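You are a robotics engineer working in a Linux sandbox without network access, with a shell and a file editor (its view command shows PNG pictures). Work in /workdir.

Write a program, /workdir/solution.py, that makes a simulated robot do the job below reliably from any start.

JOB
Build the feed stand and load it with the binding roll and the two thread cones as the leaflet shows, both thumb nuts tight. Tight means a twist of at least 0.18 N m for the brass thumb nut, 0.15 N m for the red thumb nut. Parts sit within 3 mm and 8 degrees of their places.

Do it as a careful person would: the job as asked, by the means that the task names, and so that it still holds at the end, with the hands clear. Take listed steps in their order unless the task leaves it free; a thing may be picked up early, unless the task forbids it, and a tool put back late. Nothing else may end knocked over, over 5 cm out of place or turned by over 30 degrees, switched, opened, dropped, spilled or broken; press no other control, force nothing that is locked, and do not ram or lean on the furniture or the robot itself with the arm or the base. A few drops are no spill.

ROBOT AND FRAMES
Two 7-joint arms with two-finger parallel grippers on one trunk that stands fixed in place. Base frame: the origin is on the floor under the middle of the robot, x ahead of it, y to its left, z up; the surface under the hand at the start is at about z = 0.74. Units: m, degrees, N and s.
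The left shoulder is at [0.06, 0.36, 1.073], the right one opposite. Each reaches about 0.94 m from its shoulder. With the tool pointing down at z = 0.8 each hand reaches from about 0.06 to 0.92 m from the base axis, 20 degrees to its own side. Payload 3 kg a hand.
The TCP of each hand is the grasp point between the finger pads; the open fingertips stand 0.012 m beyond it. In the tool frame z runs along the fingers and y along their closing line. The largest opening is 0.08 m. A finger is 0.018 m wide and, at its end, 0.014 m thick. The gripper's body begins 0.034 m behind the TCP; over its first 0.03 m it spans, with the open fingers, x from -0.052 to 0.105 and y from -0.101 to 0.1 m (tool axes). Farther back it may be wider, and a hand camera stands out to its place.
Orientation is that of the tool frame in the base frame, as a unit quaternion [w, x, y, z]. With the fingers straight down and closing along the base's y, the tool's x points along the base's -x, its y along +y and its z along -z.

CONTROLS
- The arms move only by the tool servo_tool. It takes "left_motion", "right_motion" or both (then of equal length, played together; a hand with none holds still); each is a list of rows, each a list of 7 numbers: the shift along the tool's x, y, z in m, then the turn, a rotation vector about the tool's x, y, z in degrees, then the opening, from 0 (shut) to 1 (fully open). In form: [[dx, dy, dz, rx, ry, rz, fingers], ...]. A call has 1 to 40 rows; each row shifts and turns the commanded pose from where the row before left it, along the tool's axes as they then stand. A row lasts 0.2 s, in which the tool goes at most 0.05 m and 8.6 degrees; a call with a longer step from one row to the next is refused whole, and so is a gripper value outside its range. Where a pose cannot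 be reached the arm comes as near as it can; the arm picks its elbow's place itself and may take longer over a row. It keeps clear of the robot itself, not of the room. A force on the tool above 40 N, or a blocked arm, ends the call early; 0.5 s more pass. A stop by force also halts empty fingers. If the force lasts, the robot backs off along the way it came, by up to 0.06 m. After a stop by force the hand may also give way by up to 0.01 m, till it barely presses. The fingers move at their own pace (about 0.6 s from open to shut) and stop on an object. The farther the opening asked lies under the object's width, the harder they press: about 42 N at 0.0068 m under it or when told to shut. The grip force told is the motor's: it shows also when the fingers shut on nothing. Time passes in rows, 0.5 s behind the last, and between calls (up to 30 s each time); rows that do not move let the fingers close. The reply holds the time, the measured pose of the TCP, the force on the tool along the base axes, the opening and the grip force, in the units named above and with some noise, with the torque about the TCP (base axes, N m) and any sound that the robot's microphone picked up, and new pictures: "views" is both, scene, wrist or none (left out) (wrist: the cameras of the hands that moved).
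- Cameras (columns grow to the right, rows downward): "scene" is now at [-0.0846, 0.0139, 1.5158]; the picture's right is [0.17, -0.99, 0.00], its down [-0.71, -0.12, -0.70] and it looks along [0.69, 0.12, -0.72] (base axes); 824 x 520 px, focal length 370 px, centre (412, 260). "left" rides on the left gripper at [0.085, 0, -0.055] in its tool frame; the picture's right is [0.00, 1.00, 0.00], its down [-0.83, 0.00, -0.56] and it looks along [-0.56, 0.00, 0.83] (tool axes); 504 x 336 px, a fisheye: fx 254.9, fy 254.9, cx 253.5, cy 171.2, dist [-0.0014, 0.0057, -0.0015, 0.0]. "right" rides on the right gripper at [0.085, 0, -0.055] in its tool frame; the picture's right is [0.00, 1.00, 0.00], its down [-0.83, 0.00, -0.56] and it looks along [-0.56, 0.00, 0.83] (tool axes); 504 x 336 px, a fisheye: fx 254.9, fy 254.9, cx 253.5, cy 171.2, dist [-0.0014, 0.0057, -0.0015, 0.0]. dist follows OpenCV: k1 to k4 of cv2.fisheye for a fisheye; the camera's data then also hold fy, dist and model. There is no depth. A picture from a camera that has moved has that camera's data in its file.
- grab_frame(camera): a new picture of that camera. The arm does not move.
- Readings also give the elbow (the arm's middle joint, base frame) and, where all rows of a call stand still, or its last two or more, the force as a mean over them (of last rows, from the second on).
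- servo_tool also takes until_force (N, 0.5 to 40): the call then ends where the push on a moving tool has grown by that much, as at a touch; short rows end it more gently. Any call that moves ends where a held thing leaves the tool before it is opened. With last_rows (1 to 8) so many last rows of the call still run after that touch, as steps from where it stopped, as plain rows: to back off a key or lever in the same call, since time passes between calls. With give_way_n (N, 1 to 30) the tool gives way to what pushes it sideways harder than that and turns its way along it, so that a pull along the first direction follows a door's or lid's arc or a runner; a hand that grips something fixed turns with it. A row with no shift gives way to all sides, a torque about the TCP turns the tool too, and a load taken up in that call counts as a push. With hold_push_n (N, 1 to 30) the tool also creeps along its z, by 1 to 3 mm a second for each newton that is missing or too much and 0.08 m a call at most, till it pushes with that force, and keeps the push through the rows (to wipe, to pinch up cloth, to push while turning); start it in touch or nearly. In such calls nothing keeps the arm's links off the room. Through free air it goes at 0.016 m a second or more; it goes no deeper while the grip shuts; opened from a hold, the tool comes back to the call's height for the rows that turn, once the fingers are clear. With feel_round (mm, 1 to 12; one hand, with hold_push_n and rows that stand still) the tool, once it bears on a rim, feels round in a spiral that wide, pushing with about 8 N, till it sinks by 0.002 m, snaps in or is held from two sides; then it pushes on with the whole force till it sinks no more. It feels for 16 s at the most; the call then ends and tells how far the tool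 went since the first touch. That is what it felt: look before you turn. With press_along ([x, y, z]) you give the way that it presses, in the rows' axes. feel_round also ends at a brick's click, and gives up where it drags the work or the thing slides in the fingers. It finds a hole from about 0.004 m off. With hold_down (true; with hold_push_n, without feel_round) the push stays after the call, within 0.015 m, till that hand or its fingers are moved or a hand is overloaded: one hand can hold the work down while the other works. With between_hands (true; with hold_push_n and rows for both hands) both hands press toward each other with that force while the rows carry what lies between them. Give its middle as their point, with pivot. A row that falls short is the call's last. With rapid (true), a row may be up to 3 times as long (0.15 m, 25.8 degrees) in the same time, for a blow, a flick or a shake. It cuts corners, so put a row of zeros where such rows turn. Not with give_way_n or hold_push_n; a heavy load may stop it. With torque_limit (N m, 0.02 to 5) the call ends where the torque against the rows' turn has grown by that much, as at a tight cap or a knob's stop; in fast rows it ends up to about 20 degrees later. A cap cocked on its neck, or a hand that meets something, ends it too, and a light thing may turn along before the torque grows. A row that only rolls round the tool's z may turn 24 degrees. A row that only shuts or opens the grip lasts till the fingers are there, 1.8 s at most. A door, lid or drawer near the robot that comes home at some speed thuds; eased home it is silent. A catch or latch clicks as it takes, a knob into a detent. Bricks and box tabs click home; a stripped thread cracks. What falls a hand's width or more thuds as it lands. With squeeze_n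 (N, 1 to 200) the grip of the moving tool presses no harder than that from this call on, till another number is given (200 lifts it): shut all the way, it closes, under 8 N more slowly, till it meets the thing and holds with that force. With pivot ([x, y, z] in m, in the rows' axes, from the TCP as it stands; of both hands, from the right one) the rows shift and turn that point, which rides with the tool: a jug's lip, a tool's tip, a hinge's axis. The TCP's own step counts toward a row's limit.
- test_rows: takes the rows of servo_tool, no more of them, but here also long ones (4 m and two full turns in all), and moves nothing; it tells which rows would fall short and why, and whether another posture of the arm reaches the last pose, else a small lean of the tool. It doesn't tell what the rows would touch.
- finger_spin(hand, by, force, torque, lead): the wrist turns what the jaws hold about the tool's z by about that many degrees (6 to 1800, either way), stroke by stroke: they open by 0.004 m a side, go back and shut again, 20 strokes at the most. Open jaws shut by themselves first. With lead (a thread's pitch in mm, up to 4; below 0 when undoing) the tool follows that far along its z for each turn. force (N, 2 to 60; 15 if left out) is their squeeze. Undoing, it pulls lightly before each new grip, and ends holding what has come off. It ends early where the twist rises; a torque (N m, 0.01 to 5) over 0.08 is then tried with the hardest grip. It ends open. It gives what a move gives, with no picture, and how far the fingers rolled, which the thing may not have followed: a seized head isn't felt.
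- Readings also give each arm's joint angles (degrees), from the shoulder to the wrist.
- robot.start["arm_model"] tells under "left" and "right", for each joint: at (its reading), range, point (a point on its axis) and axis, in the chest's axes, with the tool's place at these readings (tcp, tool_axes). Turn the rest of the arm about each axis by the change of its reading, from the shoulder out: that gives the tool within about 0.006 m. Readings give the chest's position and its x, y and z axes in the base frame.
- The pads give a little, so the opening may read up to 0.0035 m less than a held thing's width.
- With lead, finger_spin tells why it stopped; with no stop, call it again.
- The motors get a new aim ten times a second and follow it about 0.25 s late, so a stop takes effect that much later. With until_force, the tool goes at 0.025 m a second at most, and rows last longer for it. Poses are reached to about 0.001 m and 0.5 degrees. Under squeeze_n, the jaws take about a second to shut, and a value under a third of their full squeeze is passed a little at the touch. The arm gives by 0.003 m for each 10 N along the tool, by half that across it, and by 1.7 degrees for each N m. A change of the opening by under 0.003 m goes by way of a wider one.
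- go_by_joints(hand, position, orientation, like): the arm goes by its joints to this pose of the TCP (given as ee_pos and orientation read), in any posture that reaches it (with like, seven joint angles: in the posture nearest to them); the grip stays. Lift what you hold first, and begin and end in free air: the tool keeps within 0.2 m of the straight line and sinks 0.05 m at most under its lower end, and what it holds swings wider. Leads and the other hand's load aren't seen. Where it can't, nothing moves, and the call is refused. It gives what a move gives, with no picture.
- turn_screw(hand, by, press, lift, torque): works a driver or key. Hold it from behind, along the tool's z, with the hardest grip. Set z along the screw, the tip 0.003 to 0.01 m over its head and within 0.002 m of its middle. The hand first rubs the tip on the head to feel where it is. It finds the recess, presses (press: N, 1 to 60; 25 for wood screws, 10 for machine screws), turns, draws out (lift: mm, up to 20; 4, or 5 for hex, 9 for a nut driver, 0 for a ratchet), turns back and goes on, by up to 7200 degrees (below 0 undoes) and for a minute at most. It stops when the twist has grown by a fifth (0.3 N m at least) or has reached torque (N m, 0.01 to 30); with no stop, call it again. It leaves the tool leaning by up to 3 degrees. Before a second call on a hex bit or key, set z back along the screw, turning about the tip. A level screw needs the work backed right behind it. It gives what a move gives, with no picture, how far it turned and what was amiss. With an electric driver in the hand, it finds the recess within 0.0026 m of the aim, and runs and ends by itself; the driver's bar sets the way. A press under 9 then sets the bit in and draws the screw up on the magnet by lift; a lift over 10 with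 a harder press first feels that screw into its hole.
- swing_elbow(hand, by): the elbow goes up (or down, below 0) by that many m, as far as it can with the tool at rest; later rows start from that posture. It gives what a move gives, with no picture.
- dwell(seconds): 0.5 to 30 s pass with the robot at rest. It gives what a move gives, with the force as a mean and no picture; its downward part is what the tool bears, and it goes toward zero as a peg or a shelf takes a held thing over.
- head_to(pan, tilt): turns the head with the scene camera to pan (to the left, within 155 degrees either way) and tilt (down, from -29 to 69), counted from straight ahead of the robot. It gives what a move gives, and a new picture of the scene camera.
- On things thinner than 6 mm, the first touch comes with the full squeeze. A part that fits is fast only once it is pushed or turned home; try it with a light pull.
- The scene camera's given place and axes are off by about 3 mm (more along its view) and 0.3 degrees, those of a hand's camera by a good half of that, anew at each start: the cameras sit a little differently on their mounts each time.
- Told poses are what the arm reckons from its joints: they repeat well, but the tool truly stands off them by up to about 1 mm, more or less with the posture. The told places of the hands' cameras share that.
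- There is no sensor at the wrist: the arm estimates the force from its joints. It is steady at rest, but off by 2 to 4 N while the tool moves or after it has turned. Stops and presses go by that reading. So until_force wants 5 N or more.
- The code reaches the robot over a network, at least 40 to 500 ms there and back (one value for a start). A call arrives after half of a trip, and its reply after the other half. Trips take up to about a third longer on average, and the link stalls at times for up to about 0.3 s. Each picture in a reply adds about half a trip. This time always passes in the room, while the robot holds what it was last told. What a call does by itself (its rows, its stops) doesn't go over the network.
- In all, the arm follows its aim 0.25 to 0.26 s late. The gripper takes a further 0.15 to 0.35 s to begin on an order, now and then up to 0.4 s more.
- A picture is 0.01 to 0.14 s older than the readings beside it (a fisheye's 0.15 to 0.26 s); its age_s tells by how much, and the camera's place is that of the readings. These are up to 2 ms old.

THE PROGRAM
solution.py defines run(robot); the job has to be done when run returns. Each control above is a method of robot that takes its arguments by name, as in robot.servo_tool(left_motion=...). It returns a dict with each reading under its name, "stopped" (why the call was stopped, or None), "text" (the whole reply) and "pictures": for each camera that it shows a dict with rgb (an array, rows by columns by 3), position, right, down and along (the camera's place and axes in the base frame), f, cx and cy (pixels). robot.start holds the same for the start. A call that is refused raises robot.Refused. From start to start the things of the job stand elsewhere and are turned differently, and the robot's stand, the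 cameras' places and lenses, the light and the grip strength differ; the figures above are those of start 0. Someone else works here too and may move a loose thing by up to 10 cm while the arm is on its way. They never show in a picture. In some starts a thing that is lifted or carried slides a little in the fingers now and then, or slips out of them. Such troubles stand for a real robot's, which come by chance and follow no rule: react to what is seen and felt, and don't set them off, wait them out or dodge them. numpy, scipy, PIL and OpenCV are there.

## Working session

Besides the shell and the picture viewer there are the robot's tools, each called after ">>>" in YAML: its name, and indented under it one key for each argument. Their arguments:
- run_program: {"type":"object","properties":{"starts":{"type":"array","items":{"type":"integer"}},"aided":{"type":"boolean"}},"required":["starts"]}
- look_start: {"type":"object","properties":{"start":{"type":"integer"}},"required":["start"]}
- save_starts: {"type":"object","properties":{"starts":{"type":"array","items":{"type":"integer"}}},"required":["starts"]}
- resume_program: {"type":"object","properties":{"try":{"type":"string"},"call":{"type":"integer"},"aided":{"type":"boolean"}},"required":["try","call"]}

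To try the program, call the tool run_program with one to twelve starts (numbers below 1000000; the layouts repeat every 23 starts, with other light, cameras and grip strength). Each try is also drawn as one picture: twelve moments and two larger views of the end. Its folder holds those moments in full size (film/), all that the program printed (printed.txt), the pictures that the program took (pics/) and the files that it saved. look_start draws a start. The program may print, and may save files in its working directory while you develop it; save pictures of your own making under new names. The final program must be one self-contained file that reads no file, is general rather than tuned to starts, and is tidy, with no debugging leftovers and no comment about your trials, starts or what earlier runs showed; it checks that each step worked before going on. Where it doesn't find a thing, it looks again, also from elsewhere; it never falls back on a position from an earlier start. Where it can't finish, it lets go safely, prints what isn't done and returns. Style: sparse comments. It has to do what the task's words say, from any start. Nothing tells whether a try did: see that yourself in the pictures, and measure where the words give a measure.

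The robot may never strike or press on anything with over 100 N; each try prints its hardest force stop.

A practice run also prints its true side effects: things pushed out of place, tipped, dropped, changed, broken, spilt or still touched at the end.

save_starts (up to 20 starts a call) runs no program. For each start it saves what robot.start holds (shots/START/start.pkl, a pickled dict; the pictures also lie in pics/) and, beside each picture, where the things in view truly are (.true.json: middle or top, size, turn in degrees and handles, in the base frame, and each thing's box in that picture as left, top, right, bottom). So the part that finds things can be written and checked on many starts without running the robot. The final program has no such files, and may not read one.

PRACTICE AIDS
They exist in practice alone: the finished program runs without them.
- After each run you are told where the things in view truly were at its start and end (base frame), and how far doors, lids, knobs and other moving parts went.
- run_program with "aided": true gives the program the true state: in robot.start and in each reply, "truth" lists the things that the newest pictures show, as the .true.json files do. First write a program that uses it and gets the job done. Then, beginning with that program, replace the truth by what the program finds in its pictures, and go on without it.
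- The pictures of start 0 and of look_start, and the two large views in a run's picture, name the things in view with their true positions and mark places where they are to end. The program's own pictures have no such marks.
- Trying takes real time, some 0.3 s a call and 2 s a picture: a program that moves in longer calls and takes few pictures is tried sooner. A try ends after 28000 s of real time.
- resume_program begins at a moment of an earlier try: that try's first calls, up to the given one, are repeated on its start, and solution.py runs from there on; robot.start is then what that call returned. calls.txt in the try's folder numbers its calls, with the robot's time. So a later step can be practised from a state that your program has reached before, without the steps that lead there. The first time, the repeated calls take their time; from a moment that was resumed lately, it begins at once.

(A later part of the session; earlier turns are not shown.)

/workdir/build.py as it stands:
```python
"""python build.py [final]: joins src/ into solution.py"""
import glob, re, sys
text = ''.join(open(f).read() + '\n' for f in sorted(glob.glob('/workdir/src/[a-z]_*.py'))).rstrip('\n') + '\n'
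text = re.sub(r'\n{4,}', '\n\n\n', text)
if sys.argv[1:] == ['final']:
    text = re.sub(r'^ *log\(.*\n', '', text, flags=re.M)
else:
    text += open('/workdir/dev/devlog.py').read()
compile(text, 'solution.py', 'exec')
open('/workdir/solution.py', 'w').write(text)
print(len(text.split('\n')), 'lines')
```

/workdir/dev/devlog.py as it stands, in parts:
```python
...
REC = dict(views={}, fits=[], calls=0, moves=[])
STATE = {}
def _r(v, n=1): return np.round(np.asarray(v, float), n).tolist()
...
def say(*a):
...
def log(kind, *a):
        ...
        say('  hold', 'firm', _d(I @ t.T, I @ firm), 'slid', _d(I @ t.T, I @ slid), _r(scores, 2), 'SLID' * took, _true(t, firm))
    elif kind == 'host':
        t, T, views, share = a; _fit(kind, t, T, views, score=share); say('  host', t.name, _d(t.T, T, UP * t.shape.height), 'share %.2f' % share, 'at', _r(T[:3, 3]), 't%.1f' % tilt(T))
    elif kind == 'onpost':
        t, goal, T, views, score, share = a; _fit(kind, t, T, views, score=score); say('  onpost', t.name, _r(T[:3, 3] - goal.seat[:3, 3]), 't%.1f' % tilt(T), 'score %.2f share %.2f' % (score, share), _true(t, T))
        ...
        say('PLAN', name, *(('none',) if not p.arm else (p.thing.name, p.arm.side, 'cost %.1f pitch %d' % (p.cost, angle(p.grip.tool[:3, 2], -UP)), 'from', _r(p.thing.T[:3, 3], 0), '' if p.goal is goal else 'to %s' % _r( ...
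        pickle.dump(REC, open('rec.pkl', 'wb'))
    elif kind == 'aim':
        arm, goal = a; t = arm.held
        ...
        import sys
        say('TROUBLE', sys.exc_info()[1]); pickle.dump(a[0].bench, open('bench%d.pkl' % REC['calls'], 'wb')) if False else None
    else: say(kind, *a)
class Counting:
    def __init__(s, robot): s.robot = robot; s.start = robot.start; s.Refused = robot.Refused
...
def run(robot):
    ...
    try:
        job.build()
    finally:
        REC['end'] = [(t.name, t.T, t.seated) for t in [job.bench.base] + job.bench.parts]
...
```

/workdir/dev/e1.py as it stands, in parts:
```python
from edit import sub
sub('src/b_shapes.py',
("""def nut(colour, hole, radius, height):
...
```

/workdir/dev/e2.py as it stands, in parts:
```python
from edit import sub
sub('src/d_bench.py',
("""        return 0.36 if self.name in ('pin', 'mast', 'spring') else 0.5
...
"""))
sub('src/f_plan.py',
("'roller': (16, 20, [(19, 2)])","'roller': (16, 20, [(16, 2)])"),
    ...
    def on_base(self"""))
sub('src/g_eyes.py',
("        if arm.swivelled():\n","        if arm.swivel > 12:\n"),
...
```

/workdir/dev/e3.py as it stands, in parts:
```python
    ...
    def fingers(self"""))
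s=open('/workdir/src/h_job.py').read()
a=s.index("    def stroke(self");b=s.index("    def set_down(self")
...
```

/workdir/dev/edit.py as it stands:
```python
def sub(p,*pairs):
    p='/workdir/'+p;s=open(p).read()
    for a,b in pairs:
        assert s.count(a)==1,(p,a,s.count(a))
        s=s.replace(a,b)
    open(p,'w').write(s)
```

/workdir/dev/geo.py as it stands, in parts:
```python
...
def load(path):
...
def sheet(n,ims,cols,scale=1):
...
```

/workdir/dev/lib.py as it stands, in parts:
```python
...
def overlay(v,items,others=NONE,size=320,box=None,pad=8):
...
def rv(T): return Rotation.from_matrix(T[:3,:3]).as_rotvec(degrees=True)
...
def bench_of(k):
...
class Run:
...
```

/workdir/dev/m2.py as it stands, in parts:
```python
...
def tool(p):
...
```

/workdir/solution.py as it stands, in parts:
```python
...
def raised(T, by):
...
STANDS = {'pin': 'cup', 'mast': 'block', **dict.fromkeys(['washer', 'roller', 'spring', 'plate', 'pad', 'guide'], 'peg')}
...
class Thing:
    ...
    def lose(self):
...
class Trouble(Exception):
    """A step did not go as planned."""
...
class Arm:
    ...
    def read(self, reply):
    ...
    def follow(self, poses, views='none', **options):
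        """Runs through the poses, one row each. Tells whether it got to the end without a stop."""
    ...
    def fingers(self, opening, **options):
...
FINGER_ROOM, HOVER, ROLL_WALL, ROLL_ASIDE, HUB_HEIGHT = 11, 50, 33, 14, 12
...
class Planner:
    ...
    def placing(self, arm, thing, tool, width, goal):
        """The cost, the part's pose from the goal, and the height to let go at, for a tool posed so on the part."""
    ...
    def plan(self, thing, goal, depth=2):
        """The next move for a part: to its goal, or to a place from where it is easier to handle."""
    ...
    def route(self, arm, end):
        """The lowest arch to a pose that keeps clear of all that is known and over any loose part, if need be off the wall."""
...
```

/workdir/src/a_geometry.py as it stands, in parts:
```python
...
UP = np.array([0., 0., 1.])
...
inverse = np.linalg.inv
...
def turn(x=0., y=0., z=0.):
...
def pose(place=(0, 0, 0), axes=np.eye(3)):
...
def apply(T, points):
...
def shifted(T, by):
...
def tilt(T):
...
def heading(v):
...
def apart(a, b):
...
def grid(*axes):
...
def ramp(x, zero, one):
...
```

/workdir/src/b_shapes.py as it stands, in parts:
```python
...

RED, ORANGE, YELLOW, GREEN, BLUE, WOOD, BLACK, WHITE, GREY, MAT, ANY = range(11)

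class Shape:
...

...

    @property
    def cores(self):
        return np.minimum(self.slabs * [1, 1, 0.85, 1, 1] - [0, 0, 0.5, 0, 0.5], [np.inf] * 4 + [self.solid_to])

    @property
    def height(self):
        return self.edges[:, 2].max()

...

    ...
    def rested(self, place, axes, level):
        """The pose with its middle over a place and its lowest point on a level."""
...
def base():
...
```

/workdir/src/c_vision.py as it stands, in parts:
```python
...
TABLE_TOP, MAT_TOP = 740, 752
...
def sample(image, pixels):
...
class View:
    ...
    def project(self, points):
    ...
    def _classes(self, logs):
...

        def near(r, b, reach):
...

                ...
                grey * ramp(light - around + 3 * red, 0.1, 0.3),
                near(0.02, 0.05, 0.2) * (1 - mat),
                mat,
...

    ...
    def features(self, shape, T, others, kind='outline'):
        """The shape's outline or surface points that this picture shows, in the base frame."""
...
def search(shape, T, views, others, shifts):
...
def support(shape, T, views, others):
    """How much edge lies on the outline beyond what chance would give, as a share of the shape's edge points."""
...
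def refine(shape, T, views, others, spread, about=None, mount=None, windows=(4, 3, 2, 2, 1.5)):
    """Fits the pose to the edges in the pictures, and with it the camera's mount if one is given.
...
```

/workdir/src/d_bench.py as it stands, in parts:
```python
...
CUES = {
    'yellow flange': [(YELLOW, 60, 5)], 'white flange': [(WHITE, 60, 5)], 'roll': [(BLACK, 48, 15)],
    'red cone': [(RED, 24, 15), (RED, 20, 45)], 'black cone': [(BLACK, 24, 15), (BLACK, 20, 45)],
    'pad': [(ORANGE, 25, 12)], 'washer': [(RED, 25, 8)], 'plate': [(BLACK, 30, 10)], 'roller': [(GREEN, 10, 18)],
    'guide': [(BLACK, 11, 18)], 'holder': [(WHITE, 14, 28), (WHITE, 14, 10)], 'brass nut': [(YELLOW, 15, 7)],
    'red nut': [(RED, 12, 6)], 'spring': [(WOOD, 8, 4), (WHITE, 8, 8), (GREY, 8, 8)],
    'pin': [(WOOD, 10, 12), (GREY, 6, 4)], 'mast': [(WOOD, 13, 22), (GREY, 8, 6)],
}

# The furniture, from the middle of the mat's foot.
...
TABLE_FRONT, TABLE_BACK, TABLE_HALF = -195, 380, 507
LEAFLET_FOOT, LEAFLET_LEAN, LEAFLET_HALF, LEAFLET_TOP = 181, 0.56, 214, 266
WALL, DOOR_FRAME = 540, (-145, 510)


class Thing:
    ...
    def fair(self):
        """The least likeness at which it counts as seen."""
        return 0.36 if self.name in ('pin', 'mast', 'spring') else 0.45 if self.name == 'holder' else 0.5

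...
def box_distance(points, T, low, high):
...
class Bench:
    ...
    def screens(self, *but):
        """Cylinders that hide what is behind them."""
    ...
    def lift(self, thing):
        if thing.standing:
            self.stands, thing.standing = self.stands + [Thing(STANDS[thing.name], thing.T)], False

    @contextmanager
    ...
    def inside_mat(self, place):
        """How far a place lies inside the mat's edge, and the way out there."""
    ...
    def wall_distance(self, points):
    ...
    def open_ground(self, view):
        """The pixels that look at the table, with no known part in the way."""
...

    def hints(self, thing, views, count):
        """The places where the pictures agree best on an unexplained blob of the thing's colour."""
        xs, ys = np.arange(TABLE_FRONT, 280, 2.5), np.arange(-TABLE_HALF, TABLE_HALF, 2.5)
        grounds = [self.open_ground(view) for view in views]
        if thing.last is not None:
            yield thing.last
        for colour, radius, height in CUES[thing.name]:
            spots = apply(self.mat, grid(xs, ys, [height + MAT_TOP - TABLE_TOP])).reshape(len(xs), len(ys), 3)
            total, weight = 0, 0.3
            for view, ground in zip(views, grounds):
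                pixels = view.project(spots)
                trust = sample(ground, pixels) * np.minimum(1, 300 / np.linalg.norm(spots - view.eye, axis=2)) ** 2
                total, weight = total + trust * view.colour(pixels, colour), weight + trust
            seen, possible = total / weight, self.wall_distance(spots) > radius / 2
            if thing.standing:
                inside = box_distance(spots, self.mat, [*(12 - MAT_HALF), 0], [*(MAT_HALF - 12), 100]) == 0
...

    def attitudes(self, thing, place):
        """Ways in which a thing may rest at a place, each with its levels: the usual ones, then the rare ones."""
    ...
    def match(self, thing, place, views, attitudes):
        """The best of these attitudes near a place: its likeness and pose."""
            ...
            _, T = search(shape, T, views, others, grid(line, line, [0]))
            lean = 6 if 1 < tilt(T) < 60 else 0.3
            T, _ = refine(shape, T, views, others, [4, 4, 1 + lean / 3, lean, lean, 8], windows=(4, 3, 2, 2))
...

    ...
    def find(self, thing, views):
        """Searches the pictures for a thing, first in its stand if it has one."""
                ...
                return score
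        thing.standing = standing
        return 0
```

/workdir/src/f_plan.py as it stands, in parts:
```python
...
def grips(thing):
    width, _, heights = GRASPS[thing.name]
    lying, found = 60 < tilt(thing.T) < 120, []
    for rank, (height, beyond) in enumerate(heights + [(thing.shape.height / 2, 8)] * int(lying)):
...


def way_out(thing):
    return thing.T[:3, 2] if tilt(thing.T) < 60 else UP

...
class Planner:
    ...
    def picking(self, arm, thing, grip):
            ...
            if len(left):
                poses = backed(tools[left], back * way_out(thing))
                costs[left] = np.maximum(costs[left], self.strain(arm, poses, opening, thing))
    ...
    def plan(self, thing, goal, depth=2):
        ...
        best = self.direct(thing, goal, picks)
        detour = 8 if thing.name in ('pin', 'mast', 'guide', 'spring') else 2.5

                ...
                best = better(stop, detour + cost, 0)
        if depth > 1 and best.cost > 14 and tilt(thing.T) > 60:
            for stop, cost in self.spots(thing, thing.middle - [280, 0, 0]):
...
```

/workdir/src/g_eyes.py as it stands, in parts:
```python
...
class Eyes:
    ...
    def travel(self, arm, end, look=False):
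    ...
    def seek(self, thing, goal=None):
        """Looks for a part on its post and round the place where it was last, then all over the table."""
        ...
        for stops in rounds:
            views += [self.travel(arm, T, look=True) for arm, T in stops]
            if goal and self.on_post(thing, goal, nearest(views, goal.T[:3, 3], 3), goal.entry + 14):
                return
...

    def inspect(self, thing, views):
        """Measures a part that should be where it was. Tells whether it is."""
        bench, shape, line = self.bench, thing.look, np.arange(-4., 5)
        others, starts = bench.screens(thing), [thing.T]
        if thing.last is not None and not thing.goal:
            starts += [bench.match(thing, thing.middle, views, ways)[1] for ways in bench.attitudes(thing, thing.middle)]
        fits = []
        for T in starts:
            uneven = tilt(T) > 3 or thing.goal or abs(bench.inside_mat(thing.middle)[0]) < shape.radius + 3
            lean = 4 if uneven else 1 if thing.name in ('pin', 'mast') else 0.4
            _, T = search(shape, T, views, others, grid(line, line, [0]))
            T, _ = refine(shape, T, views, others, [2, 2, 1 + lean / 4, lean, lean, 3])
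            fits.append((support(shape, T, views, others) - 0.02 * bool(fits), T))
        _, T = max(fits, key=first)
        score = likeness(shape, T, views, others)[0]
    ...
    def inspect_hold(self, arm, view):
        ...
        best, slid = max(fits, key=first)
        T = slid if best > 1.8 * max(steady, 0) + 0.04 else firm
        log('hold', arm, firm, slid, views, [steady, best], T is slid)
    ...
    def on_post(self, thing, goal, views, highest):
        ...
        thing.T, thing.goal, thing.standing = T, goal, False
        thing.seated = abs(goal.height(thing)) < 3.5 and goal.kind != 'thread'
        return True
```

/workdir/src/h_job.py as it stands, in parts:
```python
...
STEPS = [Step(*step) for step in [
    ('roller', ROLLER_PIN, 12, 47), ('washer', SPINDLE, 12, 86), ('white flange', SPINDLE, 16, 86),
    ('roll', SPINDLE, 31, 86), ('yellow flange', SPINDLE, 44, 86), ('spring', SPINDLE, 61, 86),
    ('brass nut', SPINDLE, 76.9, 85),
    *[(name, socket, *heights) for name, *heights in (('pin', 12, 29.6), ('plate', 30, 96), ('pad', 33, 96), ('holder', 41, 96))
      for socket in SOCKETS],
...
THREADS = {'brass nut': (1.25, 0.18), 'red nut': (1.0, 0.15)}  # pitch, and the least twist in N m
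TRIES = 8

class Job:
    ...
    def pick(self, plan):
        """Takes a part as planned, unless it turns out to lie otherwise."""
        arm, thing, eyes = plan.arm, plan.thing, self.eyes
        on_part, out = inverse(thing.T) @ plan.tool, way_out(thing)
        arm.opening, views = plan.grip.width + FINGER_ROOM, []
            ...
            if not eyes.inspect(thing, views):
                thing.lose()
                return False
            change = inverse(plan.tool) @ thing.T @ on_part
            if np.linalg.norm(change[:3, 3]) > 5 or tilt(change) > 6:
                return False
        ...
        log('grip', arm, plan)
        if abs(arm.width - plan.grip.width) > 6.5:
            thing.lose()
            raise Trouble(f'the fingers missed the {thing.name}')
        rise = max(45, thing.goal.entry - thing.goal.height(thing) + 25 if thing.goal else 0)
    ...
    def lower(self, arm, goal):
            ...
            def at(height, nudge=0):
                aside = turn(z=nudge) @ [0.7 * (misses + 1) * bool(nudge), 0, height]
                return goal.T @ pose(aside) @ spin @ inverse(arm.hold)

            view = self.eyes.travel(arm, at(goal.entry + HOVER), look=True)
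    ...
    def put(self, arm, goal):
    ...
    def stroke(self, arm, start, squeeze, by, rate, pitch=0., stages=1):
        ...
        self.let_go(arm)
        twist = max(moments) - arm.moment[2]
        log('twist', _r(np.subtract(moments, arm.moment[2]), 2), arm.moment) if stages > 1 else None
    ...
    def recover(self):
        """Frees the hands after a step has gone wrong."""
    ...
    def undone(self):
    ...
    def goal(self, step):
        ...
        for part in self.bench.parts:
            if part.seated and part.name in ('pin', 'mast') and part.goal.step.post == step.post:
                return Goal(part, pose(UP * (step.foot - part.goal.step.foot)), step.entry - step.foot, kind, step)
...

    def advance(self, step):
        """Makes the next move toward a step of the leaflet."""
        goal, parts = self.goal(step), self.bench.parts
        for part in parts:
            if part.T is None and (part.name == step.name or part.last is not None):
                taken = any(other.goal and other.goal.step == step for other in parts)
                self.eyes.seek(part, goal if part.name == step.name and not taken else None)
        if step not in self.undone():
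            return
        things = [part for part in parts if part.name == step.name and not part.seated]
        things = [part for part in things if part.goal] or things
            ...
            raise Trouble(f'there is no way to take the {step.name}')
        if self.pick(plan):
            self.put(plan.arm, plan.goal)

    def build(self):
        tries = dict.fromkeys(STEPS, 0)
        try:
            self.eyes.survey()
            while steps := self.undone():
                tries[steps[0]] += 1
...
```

View /workdir/pics/show.png

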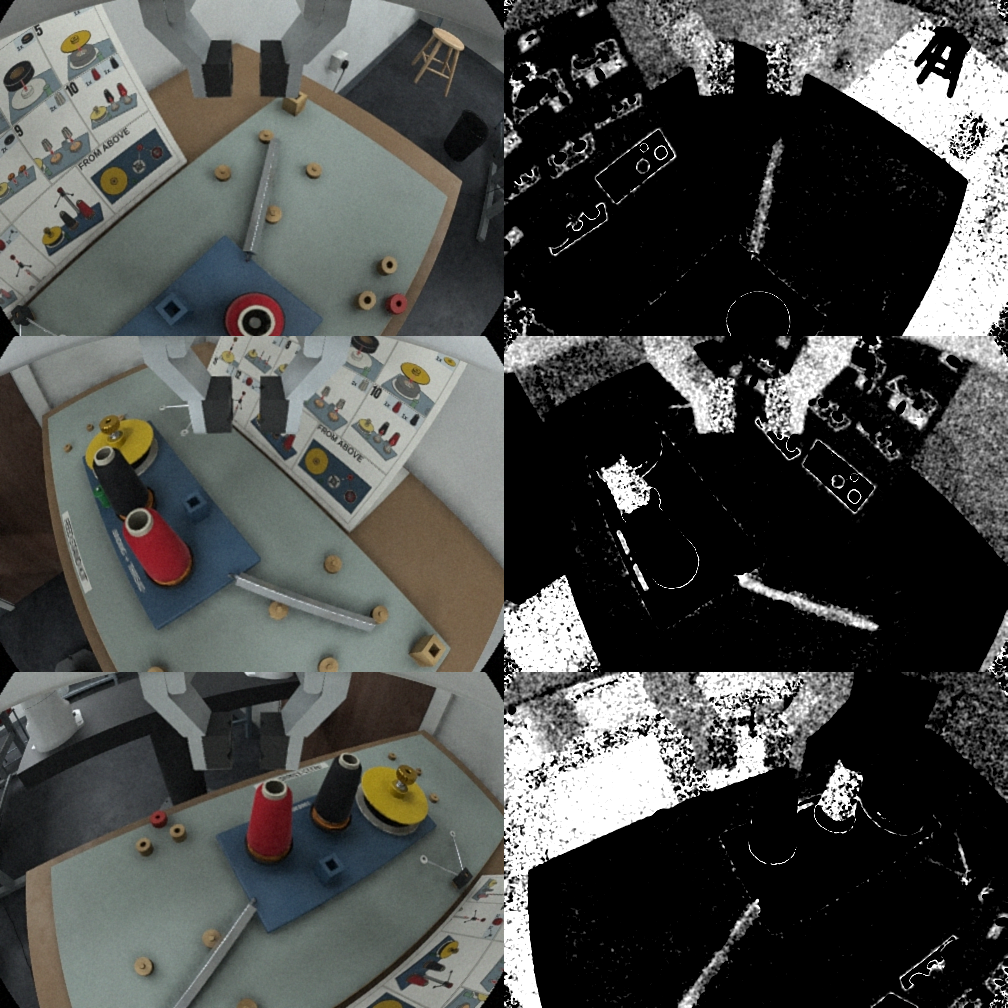

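```bash
cd /workdir/dev; cp -r ../src /tmp/src_024; python - <<'E'
from edit import sub
sub('src/b_shapes.py',("BLACK, WHITE, GREY, MAT","BLACK, WHITE, STEEL, MAT"))
sub('src/c_vision.py',("near(0.02, 0.05, 0.2) * (1 - mat),","near(0.045, 0.11, 0.075) * ramp(light, -0.8, -0.55),"))
sub('src/d_bench.py',
("""'spring': [(WOOD, 8, 4), (WHITE, 8, 8), (GREY, 8, 8)],
    'pin': [(WOOD, 10, 12), (GREY, 6, 4)], 'mast': [(WOOD, 13, 22), (GREY, 8, 6)],
}
""","""'spring': [(WOOD, 8, 4), (WHITE, 8, 8), (STEEL, 8, 8)],
    'pin': [(WOOD, 10, 12)], 'mast': [(WOOD, 13, 22)],
}
RODS = ('pin', 'mast')
"""),
("""    @property
    def fair(self):""","""    @property
    def lying(self):
        return self.T is not None and 60 < tilt(self.T) < 120

    @property
    def fair(self):"""),
("self.name in ('pin', 'mast', 'spring')","self.name in (*RODS, 'spring')"),
("""    def hints(self, thing, views, count):
        \"\"\"The places where the pictures agree best on an unexplained blob of the thing's colour.\"\"\"
        xs, ys = np.arange(TABLE_FRONT, 280, 2.5), np.arange(-TABLE_HALF, TABLE_HALF, 2.5)
        grounds = [self.open_ground(view) for view in views]
        if thing.last is not None:
            yield thing.last
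        for colour, radius, height in CUES[thing.name]:
            spots = apply(self.mat, grid(xs, ys, [height + MAT_TOP - TABLE_TOP])).reshape(len(xs), len(ys), 3)
            total, weight = 0, 0.3
            for view, ground in zip(views, grounds):
                pixels = view.project(spots)
                trust = sample(ground, pixels) * np.minimum(1, 300 / np.linalg.norm(spots - view.eye, axis=2)) ** 2
                total, weight = total + trust * view.colour(pixels, colour), weight + trust
            seen, possible = total / weight, self.wall_distance(spots) > radius / 2
""","""    def chart(self, views, colour, height):
        \"\"\"Places 2.5 mm apart at a height over the mat, and how well the pictures agree on an unexplained colour there.\"\"\"
        xs, ys = np.arange(TABLE_FRONT, 280, 2.5), np.arange(-TABLE_HALF, TABLE_HALF, 2.5)
        spots = apply(self.mat, grid(xs, ys, [height + MAT_TOP - TABLE_TOP])).reshape(len(xs), len(ys), 3)
        total, weight = 0, 0.3
        for view in views:
            pixels = view.project(spots)
            trust = sample(self.open_ground(view), pixels) * np.minimum(1, 300 / np.linalg.norm(spots - view.eye, axis=2)) ** 2
            total, weight = total + trust * view.colour(pixels, colour), weight + trust
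        return spots, total / weight

    def streak(self, thing, views):
        \"\"\"How clear the best streak of steel as long as this rod is, and the rod's pose if it lay there.\"\"\"
        spots, seen = self.chart(views, STEEL, 8)
        found = []
        for a in range(0, 180, 2):
            along, across = (grid(*[np.arange(-125, 126, 2.5)] * 2, [0]) @ turn(z=a))[:, :2].T
            bar = (ramp(abs(along) - thing.shape.height / 2, 1, -1) * ramp(abs(across), 6, 3)).reshape(101, 101)
            fits = cv2.filter2D(seen, -1, (bar - cv2.GaussianBlur(bar, (0, 0), 5)) / bar.sum())
            axes = self.mat[:3, :3] @ turn(z=a) @ turn(y=90)
            found.append((fits.max(), thing.shape.rested(spots.reshape(-1, 3)[fits.argmax()], axes, MAT_TOP)))
        return max(found, key=first)

    def hints(self, thing, views, count):
        \"\"\"The places where the pictures agree best on an unexplained blob of the thing's colour.\"\"\"
        if thing.last is not None:
            yield thing.last
        for colour, radius, height in CUES[thing.name]:
            spots, seen = self.chart(views, colour, height)
            possible = self.wall_distance(spots) > radius / 2
"""),
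("""        if thing.standing:
            return [usual]
""","""        if thing.name in RODS and thing.lying:
            return [[(turn(z=heading(thing.T[:3, 2]) + end) @ turn(y=90 + lean), [TABLE_TOP, MAT_TOP, MAT_TOP + 12])
                     for end in (0, 180) for lean in (0, -4, 4, -8, 8)]]
        if thing.standing or thing.name in RODS:
            return [usual]
"""),
("lean = 6 if 1 < tilt(T) < 60 else 0.3","lean = 6 if 1 < tilt(T) < 60 else 2 if thing.lying and thing.name in RODS else 0.3"),
("""        thing.standing = standing
        return 0""","""        if thing.name in RODS:
            clear, thing.T = self.streak(thing, views)
            score, T = self.match(thing, thing.middle, views, *self.attitudes(thing, thing.middle))
            log('streak', clear, score)
            thing.T = T if clear > 0.15 and score > thing.fair else None
        thing.standing = standing and thing.T is None
        return 0 if thing.T is None else score"""))
sub('src/f_plan.py',("""    lying, found = 60 < tilt(thing.T) < 120, []""","""    lying, found = thing.lying, []"""),
("thing.name in ('pin', 'mast', 'guide', 'spring')","thing.name in (*RODS, 'guide', 'spring')"),
("best.cost > 14 and tilt(thing.T) > 60:","best.cost > 14 and thing.lying:"),
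("""def way_out(thing):
    return thing.T[:3, 2] if tilt(thing.T) < 60 else UP""","""def way_out(T):
    return T[:3, 2] if tilt(T) < 60 else UP"""),("way_out(thing))","way_out(thing.T))"))
sub('src/g_eyes.py',
("""        others, starts = bench.screens(thing), [thing.T]
        if thing.last is not None and not thing.goal:
            starts += [bench.match(thing, thing.middle, views, ways)[1] for ways in bench.attitudes(thing, thing.middle)]
        fits = []
        for T in starts:
            uneven = tilt(T) > 3 or thing.goal or abs(bench.inside_mat(thing.middle)[0]) < shape.radius + 3
            lean = 4 if uneven else 1 if thing.name in ('pin', 'mast') else 0.4
            _, T = search(shape, T, views, others, grid(line, line, [0]))
            T, _ = refine(shape, T, views, others, [2, 2, 1 + lean / 4, lean, lean, 3])
            fits.append((support(shape, T, views, others) - 0.02 * bool(fits), T))
""","""        others = bench.screens(thing)

        def fit(T, doubt=0.):
            uneven = tilt(T) > 3 or thing.goal or abs(bench.inside_mat(thing.middle)[0]) < shape.radius + 3
            lean = 4 if uneven else 1 if thing.name in RODS else 0.4
            _, T = search(shape, T, views, others, grid(line, line, [0]))
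            T, _ = refine(shape, T, views, others, [2, 2, 1 + lean / 4, lean, lean, 3])
            return support(shape, T, views, others) - doubt, T

        fits = [fit(thing.T)]
        if not thing.goal and (thing.last is not None or fits[0][0] < 0.08):
            fits += [fit(bench.match(thing, thing.middle, views, ways)[1], 0.02) for ways in bench.attitudes(thing, thing.middle)]
"""),
("1.8 * max(steady, 0) + 0.04","1.8 * max(steady, 0) + 0.06"),
("abs(goal.height(thing)) < 3.5 and","goal.height(thing) < 4 and"))
sub('src/h_job.py',("way_out(thing)","way_out(thing.T)"),
("""                aside = turn(z=nudge) @ [0.7 * (misses + 1) * bool(nudge), 0, height]
                return goal.T @ pose(aside) @ spin @ inverse(arm.hold)
""","""                aside = turn(z=nudge) @ [0.7 * (misses + 1) * bool(nudge), 0, 0]
                return shifted(goal.T @ spin @ inverse(arm.hold), aside + height * way_out(goal.T))
"""),
("twist = max(moments) - arm.moment[2]","twist = np.ptp(moments + [arm.moment[2]])"),
("part.name in ('pin', 'mast')","part.name in RODS"))
E
cat > t58.py <<'E'
from lib import *
import time
def log(*a): print(a)
import lib; lib.log=log
r=Run('024_4');vs=[r.view(i) for i in (435,436,437)]
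b=bench_of(4)
for (n,T,s),t in zip(r.rec['end'],[b.base]+b.parts):
    t.T,t.seated=T,s
    if s: t.standing=False
m=[p for p in b.parts if p.name=='mast'][0];m.standing=False;m.last=np.array([771,-56,940.]);m.T=None
t0=time.time();print(b.find(m,vs),time.time()-t0,m.middle,m.T[:3,2],rv(m.T))
ims=[overlay(v,[(m.shape,m.T)],b.screens(m),500) for v in vs]
sheet('show',ims,3)
for p in b.parts:
    if p.name=='pin': p.T=None;p.standing=False;m.T=m.T;print('pin streak',b.streak(p,vs)[0]);break
E
python t58.py | head
```

```text
('streak', np.float64(0.30848396061583166), np.float64(0.7136785806361851))
0.7136785806361851 1.897454023361206 [ 772.76236576 -128.29786259  758.47315787] [-0.50628419  0.85980958  0.06636121] [-86.0118775   55.98676699  98.20116003]
pin streak 0.2589106304733342
```

View /workdir/pics/show.png

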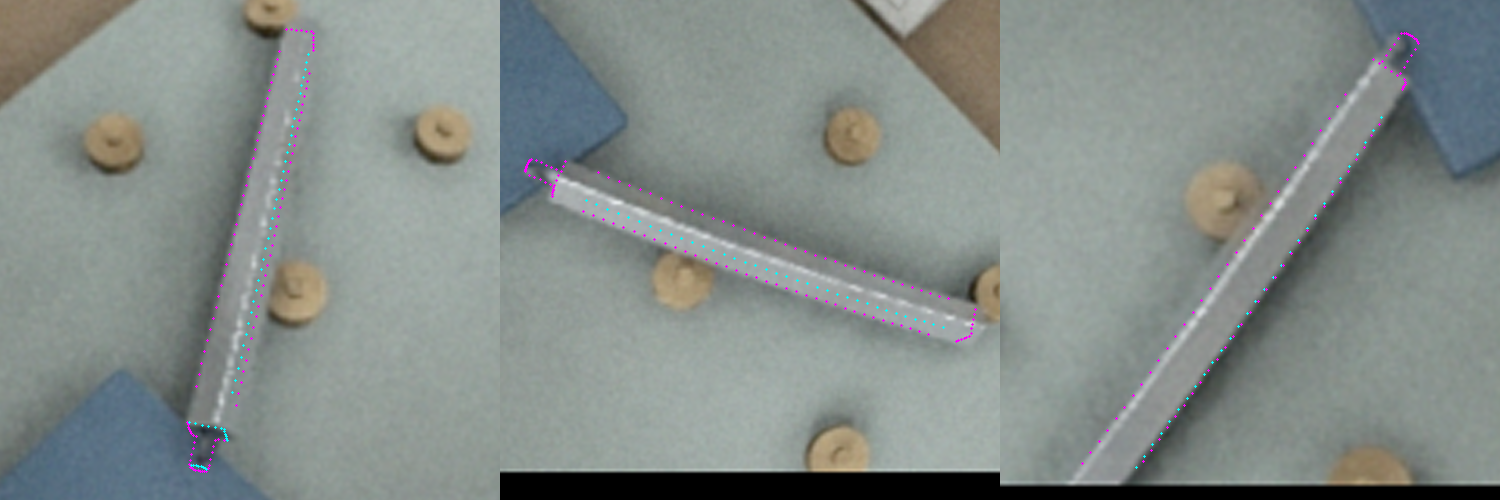

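```bash
cd /workdir/dev; cat > t59.py <<'E'
from lib import *
ims=[]
for k in (0,3,7,12,15,21):
    r=Run('024_%d'%k);ids=sorted(r.rec['views']);vs=[r.view(i) for i in ids[1:6]+ids[10:15]]
    b=bench_of(k);p=Thing('pin');p.standing=False
    c,T=b.streak(p,vs);q=Thing('mast');c2,T2=b.streak(q,vs)
    print(k,round(c,2),apply(inverse(b.base.T),apply(T,UP*42)).round(),T[:3,2].round(1),round(c2,2),apply(inverse(b.base.T),apply(T2,UP*90)).round())
    ims.append(cv2.resize(np.dstack([255*b.chart(vs,STEEL,8)[1][::-1,::-1]]*3).astype(np.uint8),None,fx=1.3,fy=1.3))
sheet('show',ims,2)
E
python t59.py | head
```

```text
0 0.31 [-65. -67.   4.] [0. 1. 0.] 0.18 [-62. -34.   6.]
3 0.3 [-64. -73.   4.] [0. 1. 0.] 0.18 [-62. -35.   6.]
7 0.32 [-62. -70.   4.] [0. 1. 0.] 0.18 [-62. -38.   6.]
12 0.33 [-65. -66.   4.] [0. 1. 0.] 0.19 [-63. -34.   6.]
15 0.32 [-64. -71.   4.] [0. 1. 0.] 0.18 [-62. -36.   6.]
21 0.32 [-65. -68.   4.] [0. 1. 0.] 0.19 [-62. -36.   6.]
```

View /workdir/pics/show.png

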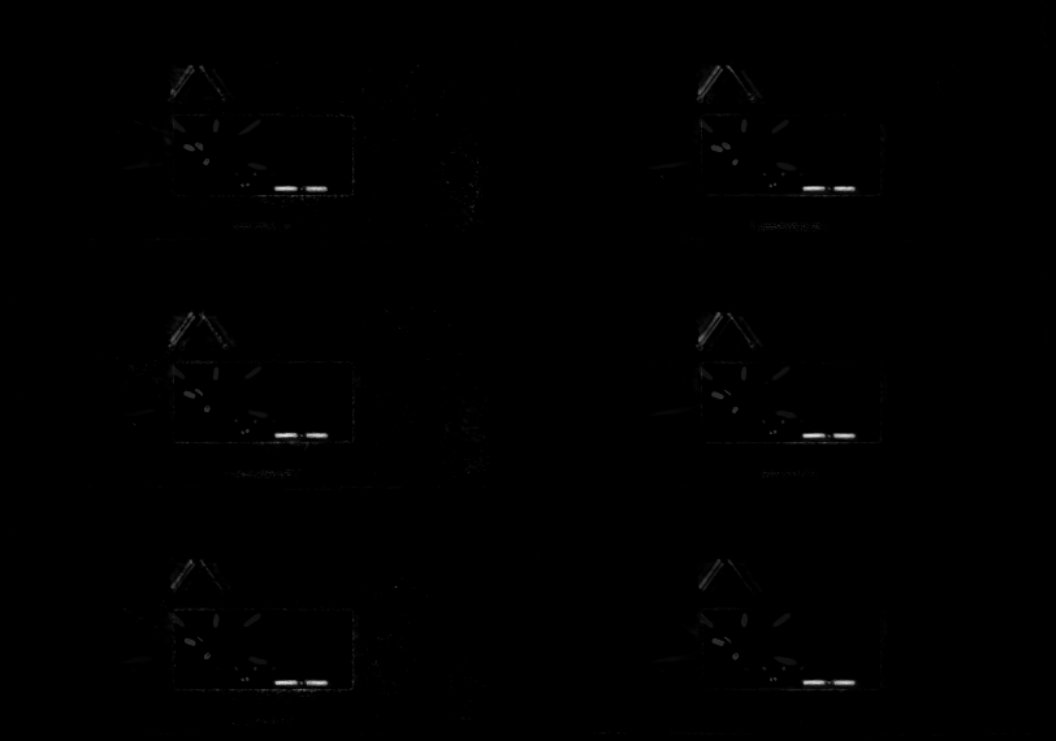

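```bash
cd /workdir/dev; python - <<'E'
from edit import sub
sub('src/d_bench.py',("""        spots, seen = self.chart(views, STEEL, 8)
        found = []
""","""        spots, seen = self.chart(views, STEEL, 8)
        seen, found = seen * (box_distance(spots, self.base.T, *LETTERING) > 0), []
"""),("WALL, DOOR_FRAME = 540, (-145, 510)\n","WALL, DOOR_FRAME = 540, (-145, 510)\nLETTERING = (-71, -130, 0), (-55, -10, 20)  # on the base\n"))
E
cat > t60.py <<'E'
from lib import *
import multiprocessing as mp
def one(k):
    r=Run('024_%d'%k);b=bench_of(k);out=[]
    for p in b.parts:
        if p.standing or p.T is None: continue
        mine=[f['call'] for f in r.fits if f['name']==p.name and f['kind']=='inspect' and apart(f['before'][:3,3],p.T[:3,3])<15]
        if not mine: continue
        for i in sorted(r.rec['views']):
            if not 27<i<=mine[0]: continue
            t=r.rec['views'][i]['tool'];d=np.linalg.norm(apply(t,[85,0,-55])-p.middle)
            if d>420: continue
            v=r.view(i);f=min(r.fits,key=lambda f:abs(f['call']-i));o=f['others'];o=o[apart(o.T,p.middle)>p.shape.height/2*np.sin(np.radians(tilt(p.T)))+6]
            rows,share=v.features(p.shape,p.T,o)
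            if share<0.4: continue
            line=np.arange(-3,4,1.5);s,_=search(p.shape,p.T,[v],o,grid(line,line,[0]))
            g,_=search(p.shape,shifted(p.T,[0,p.shape.radius*1.2+15,0]),[v],o,grid(line,line,[0]))
            out.append((k,i,p.name,d,share,s,g))
    return out
if __name__=='__main__':
    with mp.Pool(2) as p: R=sum(p.map(one,(0,2,3,4,7,12,13,15,18,21)),[])
    pickle.dump(R,open('/tmp/watch.pkl','wb'))
    for n in sorted({r[2] for r in R}):
        for lo,sh in ((300,0.7),(420,0.5)):
            A=np.array([r[3:] for r in R if r[2]==n and r[3]<lo and r[4]>sh])
            if len(A): print('%-14s d<%d share>%.1f n%3d there: min %.2f p5 %.2f med %.2f | shifted med %.2f p90 %.2f'%(n,lo,sh,len(A),A[:,2].min(),np.percentile(A[:,2],5),np.median(A[:,2]),np.median(A[:,3]),np.percentile(A[:,3],90)))
    for r in sorted([r for r in R if r[4]>0.5],key=lambda r:r[5])[:28]: print(r[:3],np.round(r[3:],2))
E
OMP_NUM_THREADS=1 python t60.py | head -50
```

```text
black cone     d<300 share>0.7 n 42 there: min 0.55 p5 0.77 med 0.85 | shifted med 0.19 p90 0.31
black cone     d<420 share>0.5 n 72 there: min 0.40 p5 0.72 med 0.83 | shifted med 0.20 p90 0.37
brass nut      d<300 share>0.7 n106 there: min 0.00 p5 0.15 med 0.88 | shifted med 0.08 p90 0.16
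brass nut      d<420 share>0.5 n164 there: min 0.00 p5 0.04 med 0.87 | shifted med 0.09 p90 0.24
holder         d<300 share>0.7 n126 there: min 0.30 p5 0.49 med 0.70 | shifted med 0.15 p90 0.29
holder         d<420 share>0.5 n245 there: min 0.03 p5 0.43 med 0.67 | shifted med 0.13 p90 0.28
red cone       d<300 share>0.7 n 52 there: min 0.01 p5 0.06 med 0.86 | shifted med 0.16 p90 0.26
red cone       d<420 share>0.5 n 99 there: min 0.00 p5 0.05 med 0.85 | shifted med 0.16 p90 0.29
red nut        d<300 share>0.7 n 82 there: min 0.10 p5 0.67 med 0.88 | shifted med 0.04 p90 0.13
red nut        d<420 share>0.5 n204 there: min 0.10 p5 0.65 med 0.87 | shifted med 0.05 p90 0.20
roll           d<300 share>0.7 n 49 there: min 0.76 p5 0.77 med 0.80 | shifted med 0.10 p90 0.31
roll           d<420 share>0.5 n 77 there: min 0.02 p5 0.72 med 0.81 | shifted med 0.10 p90 0.30
white flange   d<300 share>0.7 n 17 there: min 0.68 p5 0.70 med 0.85 | shifted med 0.10 p90 0.23
white flange   d<420 share>0.5 n 25 there: min 0.68 p5 0.71 med 0.83 | shifted med 0.11 p90 0.26
yellow flange  d<300 share>0.7 n 22 there: min 0.74 p5 0.75 med 0.82 | shifted med 0.10 p90 0.16
yellow flange  d<420 share>0.5 n 41 there: min 0.72 p5 0.74 med 0.79 | shifted med 0.10 p90 0.15
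(15, 416, 'red cone') [3.2672e+02 1.0000e+00 0.0000e+00 1.0000e-02]
(15, 424, 'red cone') [3.3504e+02 1.0000e+00 0.0000e+00 1.0000e-02]
(4, 93, 'brass nut') [2.8666e+02 1.0000e+00 0.0000e+00 9.0000e-02]
(15, 85, 'brass nut') [3.0791e+02 1.0000e+00 0.0000e+00 1.0000e-01]
(7, 64, 'brass nut') [309.67   1.     0.     0.  ]
(13, 79, 'brass nut') [3.0644e+02 1.0000e+00 0.0000e+00 4.0000e-02]
(4, 91, 'brass nut') [3.1328e+02 1.0000e+00 1.0000e-02 1.1000e-01]
(15, 418, 'red cone') [2.9562e+02 7.5000e-01 1.0000e-02 2.0000e-02]
(12, 64, 'brass nut') [3.0417e+02 1.0000e+00 1.0000e-02 0.0000e+00]
(15, 68, 'brass nut') [2.8941e+02 9.6000e-01 2.0000e-02 0.0000e+00]
(13, 81, 'brass nut') [2.7875e+02 9.9000e-01 2.0000e-02 2.0000e-02]
(3, 64, 'roll') [3.2437e+02 5.4000e-01 2.0000e-02 3.0000e-02]
(21, 90, 'holder') [3.992e+02 1.000e+00 3.000e-02 2.000e-02]
(15, 87, 'brass nut') [2.8068e+02 1.0000e+00 4.0000e-02 6.0000e-02]
(15, 392, 'red cone') [2.6591e+02 7.2000e-01 4.0000e-02 0.0000e+00]
(15, 352, 'red cone') [3.7515e+02 1.0000e+00 5.0000e-02 1.1000e-01]
(4, 76, 'brass nut') [2.9996e+02 8.0000e-01 5.0000e-02 1.0000e-02]
(15, 309, 'red cone') [2.1072e+02 5.3000e-01 5.0000e-02 3.0000e-02]
(15, 425, 'red cone') [1.8209e+02 1.0000e+00 6.0000e-02 8.0000e-02]
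(15, 285, 'red cone') [1.0354e+02 8.6000e-01 6.0000e-02 3.0000e-02]
(15, 394, 'red cone') [3.1022e+02 1.0000e+00 6.0000e-02 9.0000e-02]
(15, 357, 'red cone') [3.8309e+02 1.0000e+00 6.0000e-02 8.0000e-02]
(15, 346, 'red cone') [3.6146e+02 1.0000e+00 7.0000e-02 1.0000e-01]
(15, 393, 'red cone') [3.23e+02 1.00e+00 7.00e-02 9.00e-02]
(12, 66, 'brass nut') [2.7778e+02 5.6000e-01 8.0000e-02 0.0000e+00]
(15, 396, 'red cone') [1.6199e+02 7.0000e-01 9.0000e-02 2.0000e-02]
(7, 66, 'brass nut') [2.8154e+02 8.3000e-01 9.0000e-02 3.0000e-02]
(15, 411, 'red cone') [2.8127e+02 9.7000e-01 1.0000e-01 7.0000e-02]
```

```bash
cd /workdir/dev; python - <<'E'
from edit import sub
sub('src/g_eyes.py',
("""            views += [self.travel(arm, T, look=True) for arm, T in stops]
""","""            for arm, T in stops:
                views.append(self.travel(arm, T, look=True))
                self.watch(views[-1])
"""),
("""    def inspect(self, thing, views):
""","""    def watch(self, view):
        \"\"\"Gives up the loose parts that a picture should show and does not. Tells whether there are any.\"\"\"
        line, gone = np.arange(-3, 4, 1.5), []
        for part in self.bench.parts:
            if part.T is not None and not part.goal and not part.standing and np.linalg.norm(part.middle - view.eye) < 330:
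                seen = part.shape, part.T, [view], self.bench.screens(part)
                if view.features(*seen[:2], seen[3])[1] > 0.6 and search(*seen, grid(line, line, [0]))[0] < 0.6 * part.fair:
                    gone.append(part)
        for part in gone:
            log('gone', part.name)
            part.lose()
        return bool(gone)

    def inspect(self, thing, views):
"""))
sub('src/h_job.py',
("""                thing.lose()
                return False
            change""","""                thing.lose()
            if eyes.watch(views[-1]) or thing.T is None:
                return False
            change"""),
("""        if abs(arm.width - plan.grip.width) > 6.5:
            thing.lose()
""","""        if abs(arm.width - plan.grip.width) > 6.5:
"""),
("""    def advance(self, step):
        \"\"\"Makes the next move toward a step of the leaflet.\"\"\"
        goal, parts = self.goal(step), self.bench.parts
        for part in parts:
            if part.T is None and (part.name == step.name or part.last is not None):
                taken = any(other.goal and other.goal.step == step for other in parts)
                self.eyes.seek(part, goal if part.name == step.name and not taken else None)
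        if step not in self.undone():
            return
""","""    def missing(self, step):
        return [part for part in self.bench.parts if part.T is None and (part.name == step.name or part.last is not None)]

    def advance(self, step):
        \"\"\"Makes the next move toward a step of the leaflet.\"\"\"
        goal, parts = self.goal(step), self.bench.parts
        for part in self.missing(step):
            taken = any(other.goal and other.goal.step == step for other in parts)
            self.eyes.seek(part, goal if part.name == step.name and not taken else None)
        if self.missing(step) or step not in self.undone():
            return
"""),
("""        if self.pick(plan):
            self.put(plan.arm, plan.goal)
""","""        try:
            if self.pick(plan):
                self.put(plan.arm, plan.goal)
        except Trouble:
            if not plan.arm.held:
                plan.thing.lose()
            raise
"""),
("TRIES = 8","TRIES = 10"))
# dev: snapshots, resume, forced drops
p='/workdir/dev/devlog.py';s=open(p).read()
s=s.replace("""        pickle.dump(REC, open('rec.pkl', 'wb'))
    elif kind == 'aim':""","""        REC.setdefault('states', {})[REC['calls']] = _state(STATE['job']); pickle.dump(REC, open('rec.pkl', 'wb'))
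    elif kind == 'aim':""")
s=s.replace("""say('TROUBLE', sys.exc_info()[1]); pickle.dump(a[0].bench, open('bench%d.pkl' % REC['calls'], 'wb')) if False else None""","""say('TROUBLE', sys.exc_info()[1]); REC.setdefault('states', {})[REC['calls']] = _state(STATE['job'])""")
s=s.replace("class Counting:","""def _state(job):
    b = job.bench
    return dict(base=b.base.T, mat=b.mat, stands=[(t.name, t.T) for t in b.stands], arms=[(a.mount.copy(), a.mat_colour) for a in job.arms],
                parts=[(t.T, t.standing, t.seated, STEPS.index(t.goal.step) if t.goal else None, t.last) for t in b.parts])
def _restore(job, S):
    b = job.bench; b.base.T, b.mat, b.stands = S['base'], S['mat'], [Thing(*s) for s in S['stands']]
    for a, (m, c) in zip(job.arms, S['arms']): a.mount[:] = m; a.mat_colour = c
    for t, (T, st, se, k, last) in sorted(zip(b.parts, S['parts']), key=lambda x: -1 if x[1][3] is None else x[1][3]):
        t.T, t.standing, t.last = T, st, last
        t.goal = None if k is None else job.goal(STEPS[k]); t.seated = se
    job.recover()
RESUME, DROPS = None, {}
def _drops(job):
    lower = job.lower
    def dropping(arm, goal):
        name = arm.held.name
        if DROPS.get(name):
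            share = DROPS[name].pop(0)
            way = job.planner.route(arm, raised(goal.T @ job.planner.placing(arm, arm.held, inverse(arm.hold), arm.grip_width, goal)[1] @ inverse(arm.hold), goal.entry + HOVER))
            poses = sum([arm.line(a, b) for a, b in zip([arm.tool] + way, way)], [])
            arm.follow(poses[:max(1, int(share * len(poses)))]); thing = arm.held; arm.held = None; w = arm.width
            arm.fingers(w + 10); arm.fingers(0); thing.lose(); say('FORCED DROP', name, _r(arm.tool[:3, 3]))
            raise Trouble('dropped')
        return lower(arm, goal)
    job.lower = dropping
class Counting:""")
s=s.replace("""    try:
        job.build()""","""    if RESUME: job.eyes.survey = lambda: _restore(job, pickle.loads(RESUME))
    if DROPS:
        plans = DROPS.pop('by', None)
        if plans: DROPS.update(plans[int(abs(robot.start['pictures']['left']['rgb'].astype(int).sum())) % len(plans)])
        say('DROPS', DROPS); _drops(job)
    try:
        job.build()""")
open(p,'w').write(s)
E
cat > resume.py <<'E'
"""resume.py run call : dev build that starts from the state logged at this call"""
import sys,pickle,os
os.system('cd /workdir; python build.py')
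S=pickle.load(open('/workdir/runs/%s/rec.pkl'%sys.argv[1].replace('_','_start'),'rb'))['states'][int(sys.argv[2])]
open('/workdir/solution.py','a').write('\nRESUME = %r\n'%pickle.dumps(S)+' '.join(sys.argv[3:])+'\n')
E
cat > t61.py <<'E'
from lib import *
r=Run('024_4');b0=bench_of(4);rec=r.rec;end=rec['end'];used=set();parts=[]
for (n,T,se),p in zip(end[1:],b0.parts):
    k=None
    if se:
        k=min((i for i,s in enumerate(STEPS) if s.name==n),key=lambda i:apart(apply(end[0][1],[*STEPS[i].post,0]),T[:3,3]))
    parts.append((T,p.standing and not se,se,k,None) if n!='mast' else (None,False,False,None,np.array([771,-56,940.])))
arms=[[ (v['mount'],v['mat_colour']) for i,v in sorted(rec['views'].items()) if v['side']==s][-1] for s in ('left','right')]
rec['states']={432:dict(base=end[0][1],mat=b0.mat,stands=[(STANDS[p.name],p.T) for p in b0.parts if p.standing and p.name!='guide'],arms=arms,parts=parts)}
pickle.dump(rec,open(r.dir+'/rec.pkl','wb'))
E
python t61.py; python resume.py 024_4 432
```

```text
1845 lines
```

>>> resume_program:
  try: "024_start4"
  call: 432
  aided: true

```text
start 4: the program ran to its end; ended at 1249 s after 80 calls; force stops 0; side effects: none; picture: runs/025_start4/film.png
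truly, at the start (base frame, m): red felt washer middle [0.72, 0.342, 0.763], turned -90.0 degrees; white reel flange middle [0.8, 0.472, 0.759], turned -90.0 degrees; small binding roll middle [0.82, 0.348, 0.764], turned -90.0 degrees; yellow reel flange middle [0.63, 0.522, 0.76], turned 142.0 degrees; brake spring middle [0.653, 0.372, 0.769], turned -90.0 degrees; green guide roller middle [0.593, 0.345, 0.776], turned -90.0 degrees; spool pin middle [0.593, -0.105, 0.794], turned -90.0 degrees; spool plate middle [0.835, -0.118, 0.765], turned -90.0 degrees; orange foam pad middle [0.747, -0.118, 0.765], turned -90.0 degrees; cone holder middle [0.928, -0.145, 0.76], turned 105.0 degrees; small black thread cone middle [0.661, -0.359, 0.785], turned 105.0 degrees; spool pin middle [0.593, -0.157, 0.794], turned -90.0 degrees; spool plate middle [0.835, -0.206, 0.765], turned -90.0 degrees; orange foam pad middle [0.747, -0.206, 0.765], turned -90.0 degrees; cone holder middle [0.563, -0.209, 0.772], turned 61.0 degrees; small red thread cone middle [0.761, -0.359, 0.785], turned 80.0 degrees
truly, at the end (base frame, m): white reel flange middle [0.694, 0.21, 0.775], turned 160.0 degrees; small binding roll middle [0.694, 0.211, 0.783], turned 180.0 degrees; yellow reel flange middle [0.694, 0.211, 0.804], turned 143.0 degrees; brake spring middle [0.694, 0.211, 0.821], turned 130.0 degrees; green guide roller middle [0.638, 0.14, 0.779], turned 89.0 degrees; spool plate middle [0.677, -0.01, 0.786], turned 60.0 degrees; orange foam pad middle [0.676, 0.088, 0.789], turned 0.0 degrees; small black thread cone middle [0.674, 0.089, 0.838], turned -75.0 degrees; spool plate middle [0.676, 0.088, 0.786], turned 50.0 degrees; orange foam pad middle [0.677, -0.009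, 0.789], turned 61.0 degrees; small red thread cone middle [0.678, -0.01, 0.838], turned 80.0 degrees; square mast middle [0.772, -0.13, 0.764], turned 28.0 degrees; thread guide arm middle [0.833, 0.232, 0.773], turned -90.0 degrees; brass thumb nut middle [0.694, 0.211, 0.836], turned 98.0 degrees; red thumb nut middle [0.555, -0.125, 0.759], turned 138.0 degrees; door lever middle [0.389, 0.666, 1.021], turned to -0.0 degrees (shut 0.0, open 40.0)
truly, parts that move: door lever turns from 0 (shut) to 40 (open) degrees: -0 at the start, -0 to -0 on the way, -0 at the end
Trying again: there is no way to take the mast.
Trying again: there is no way to take the mast.
Trying again: there is no way to take the mast.
Trying again: there is no way to take the mast.
Trying again: there is no way to take the mast.
Trying again: there is no way to take the mast.
Trying again: there is no way to take the mast.
Trying again: there is no way to take the mast.
Trying again: there is no way to take the mast.
Trying again: there is no way to take the mast.
Stopped: the mast could not be fitted. Not fitted: mast, guide, red nut.
```

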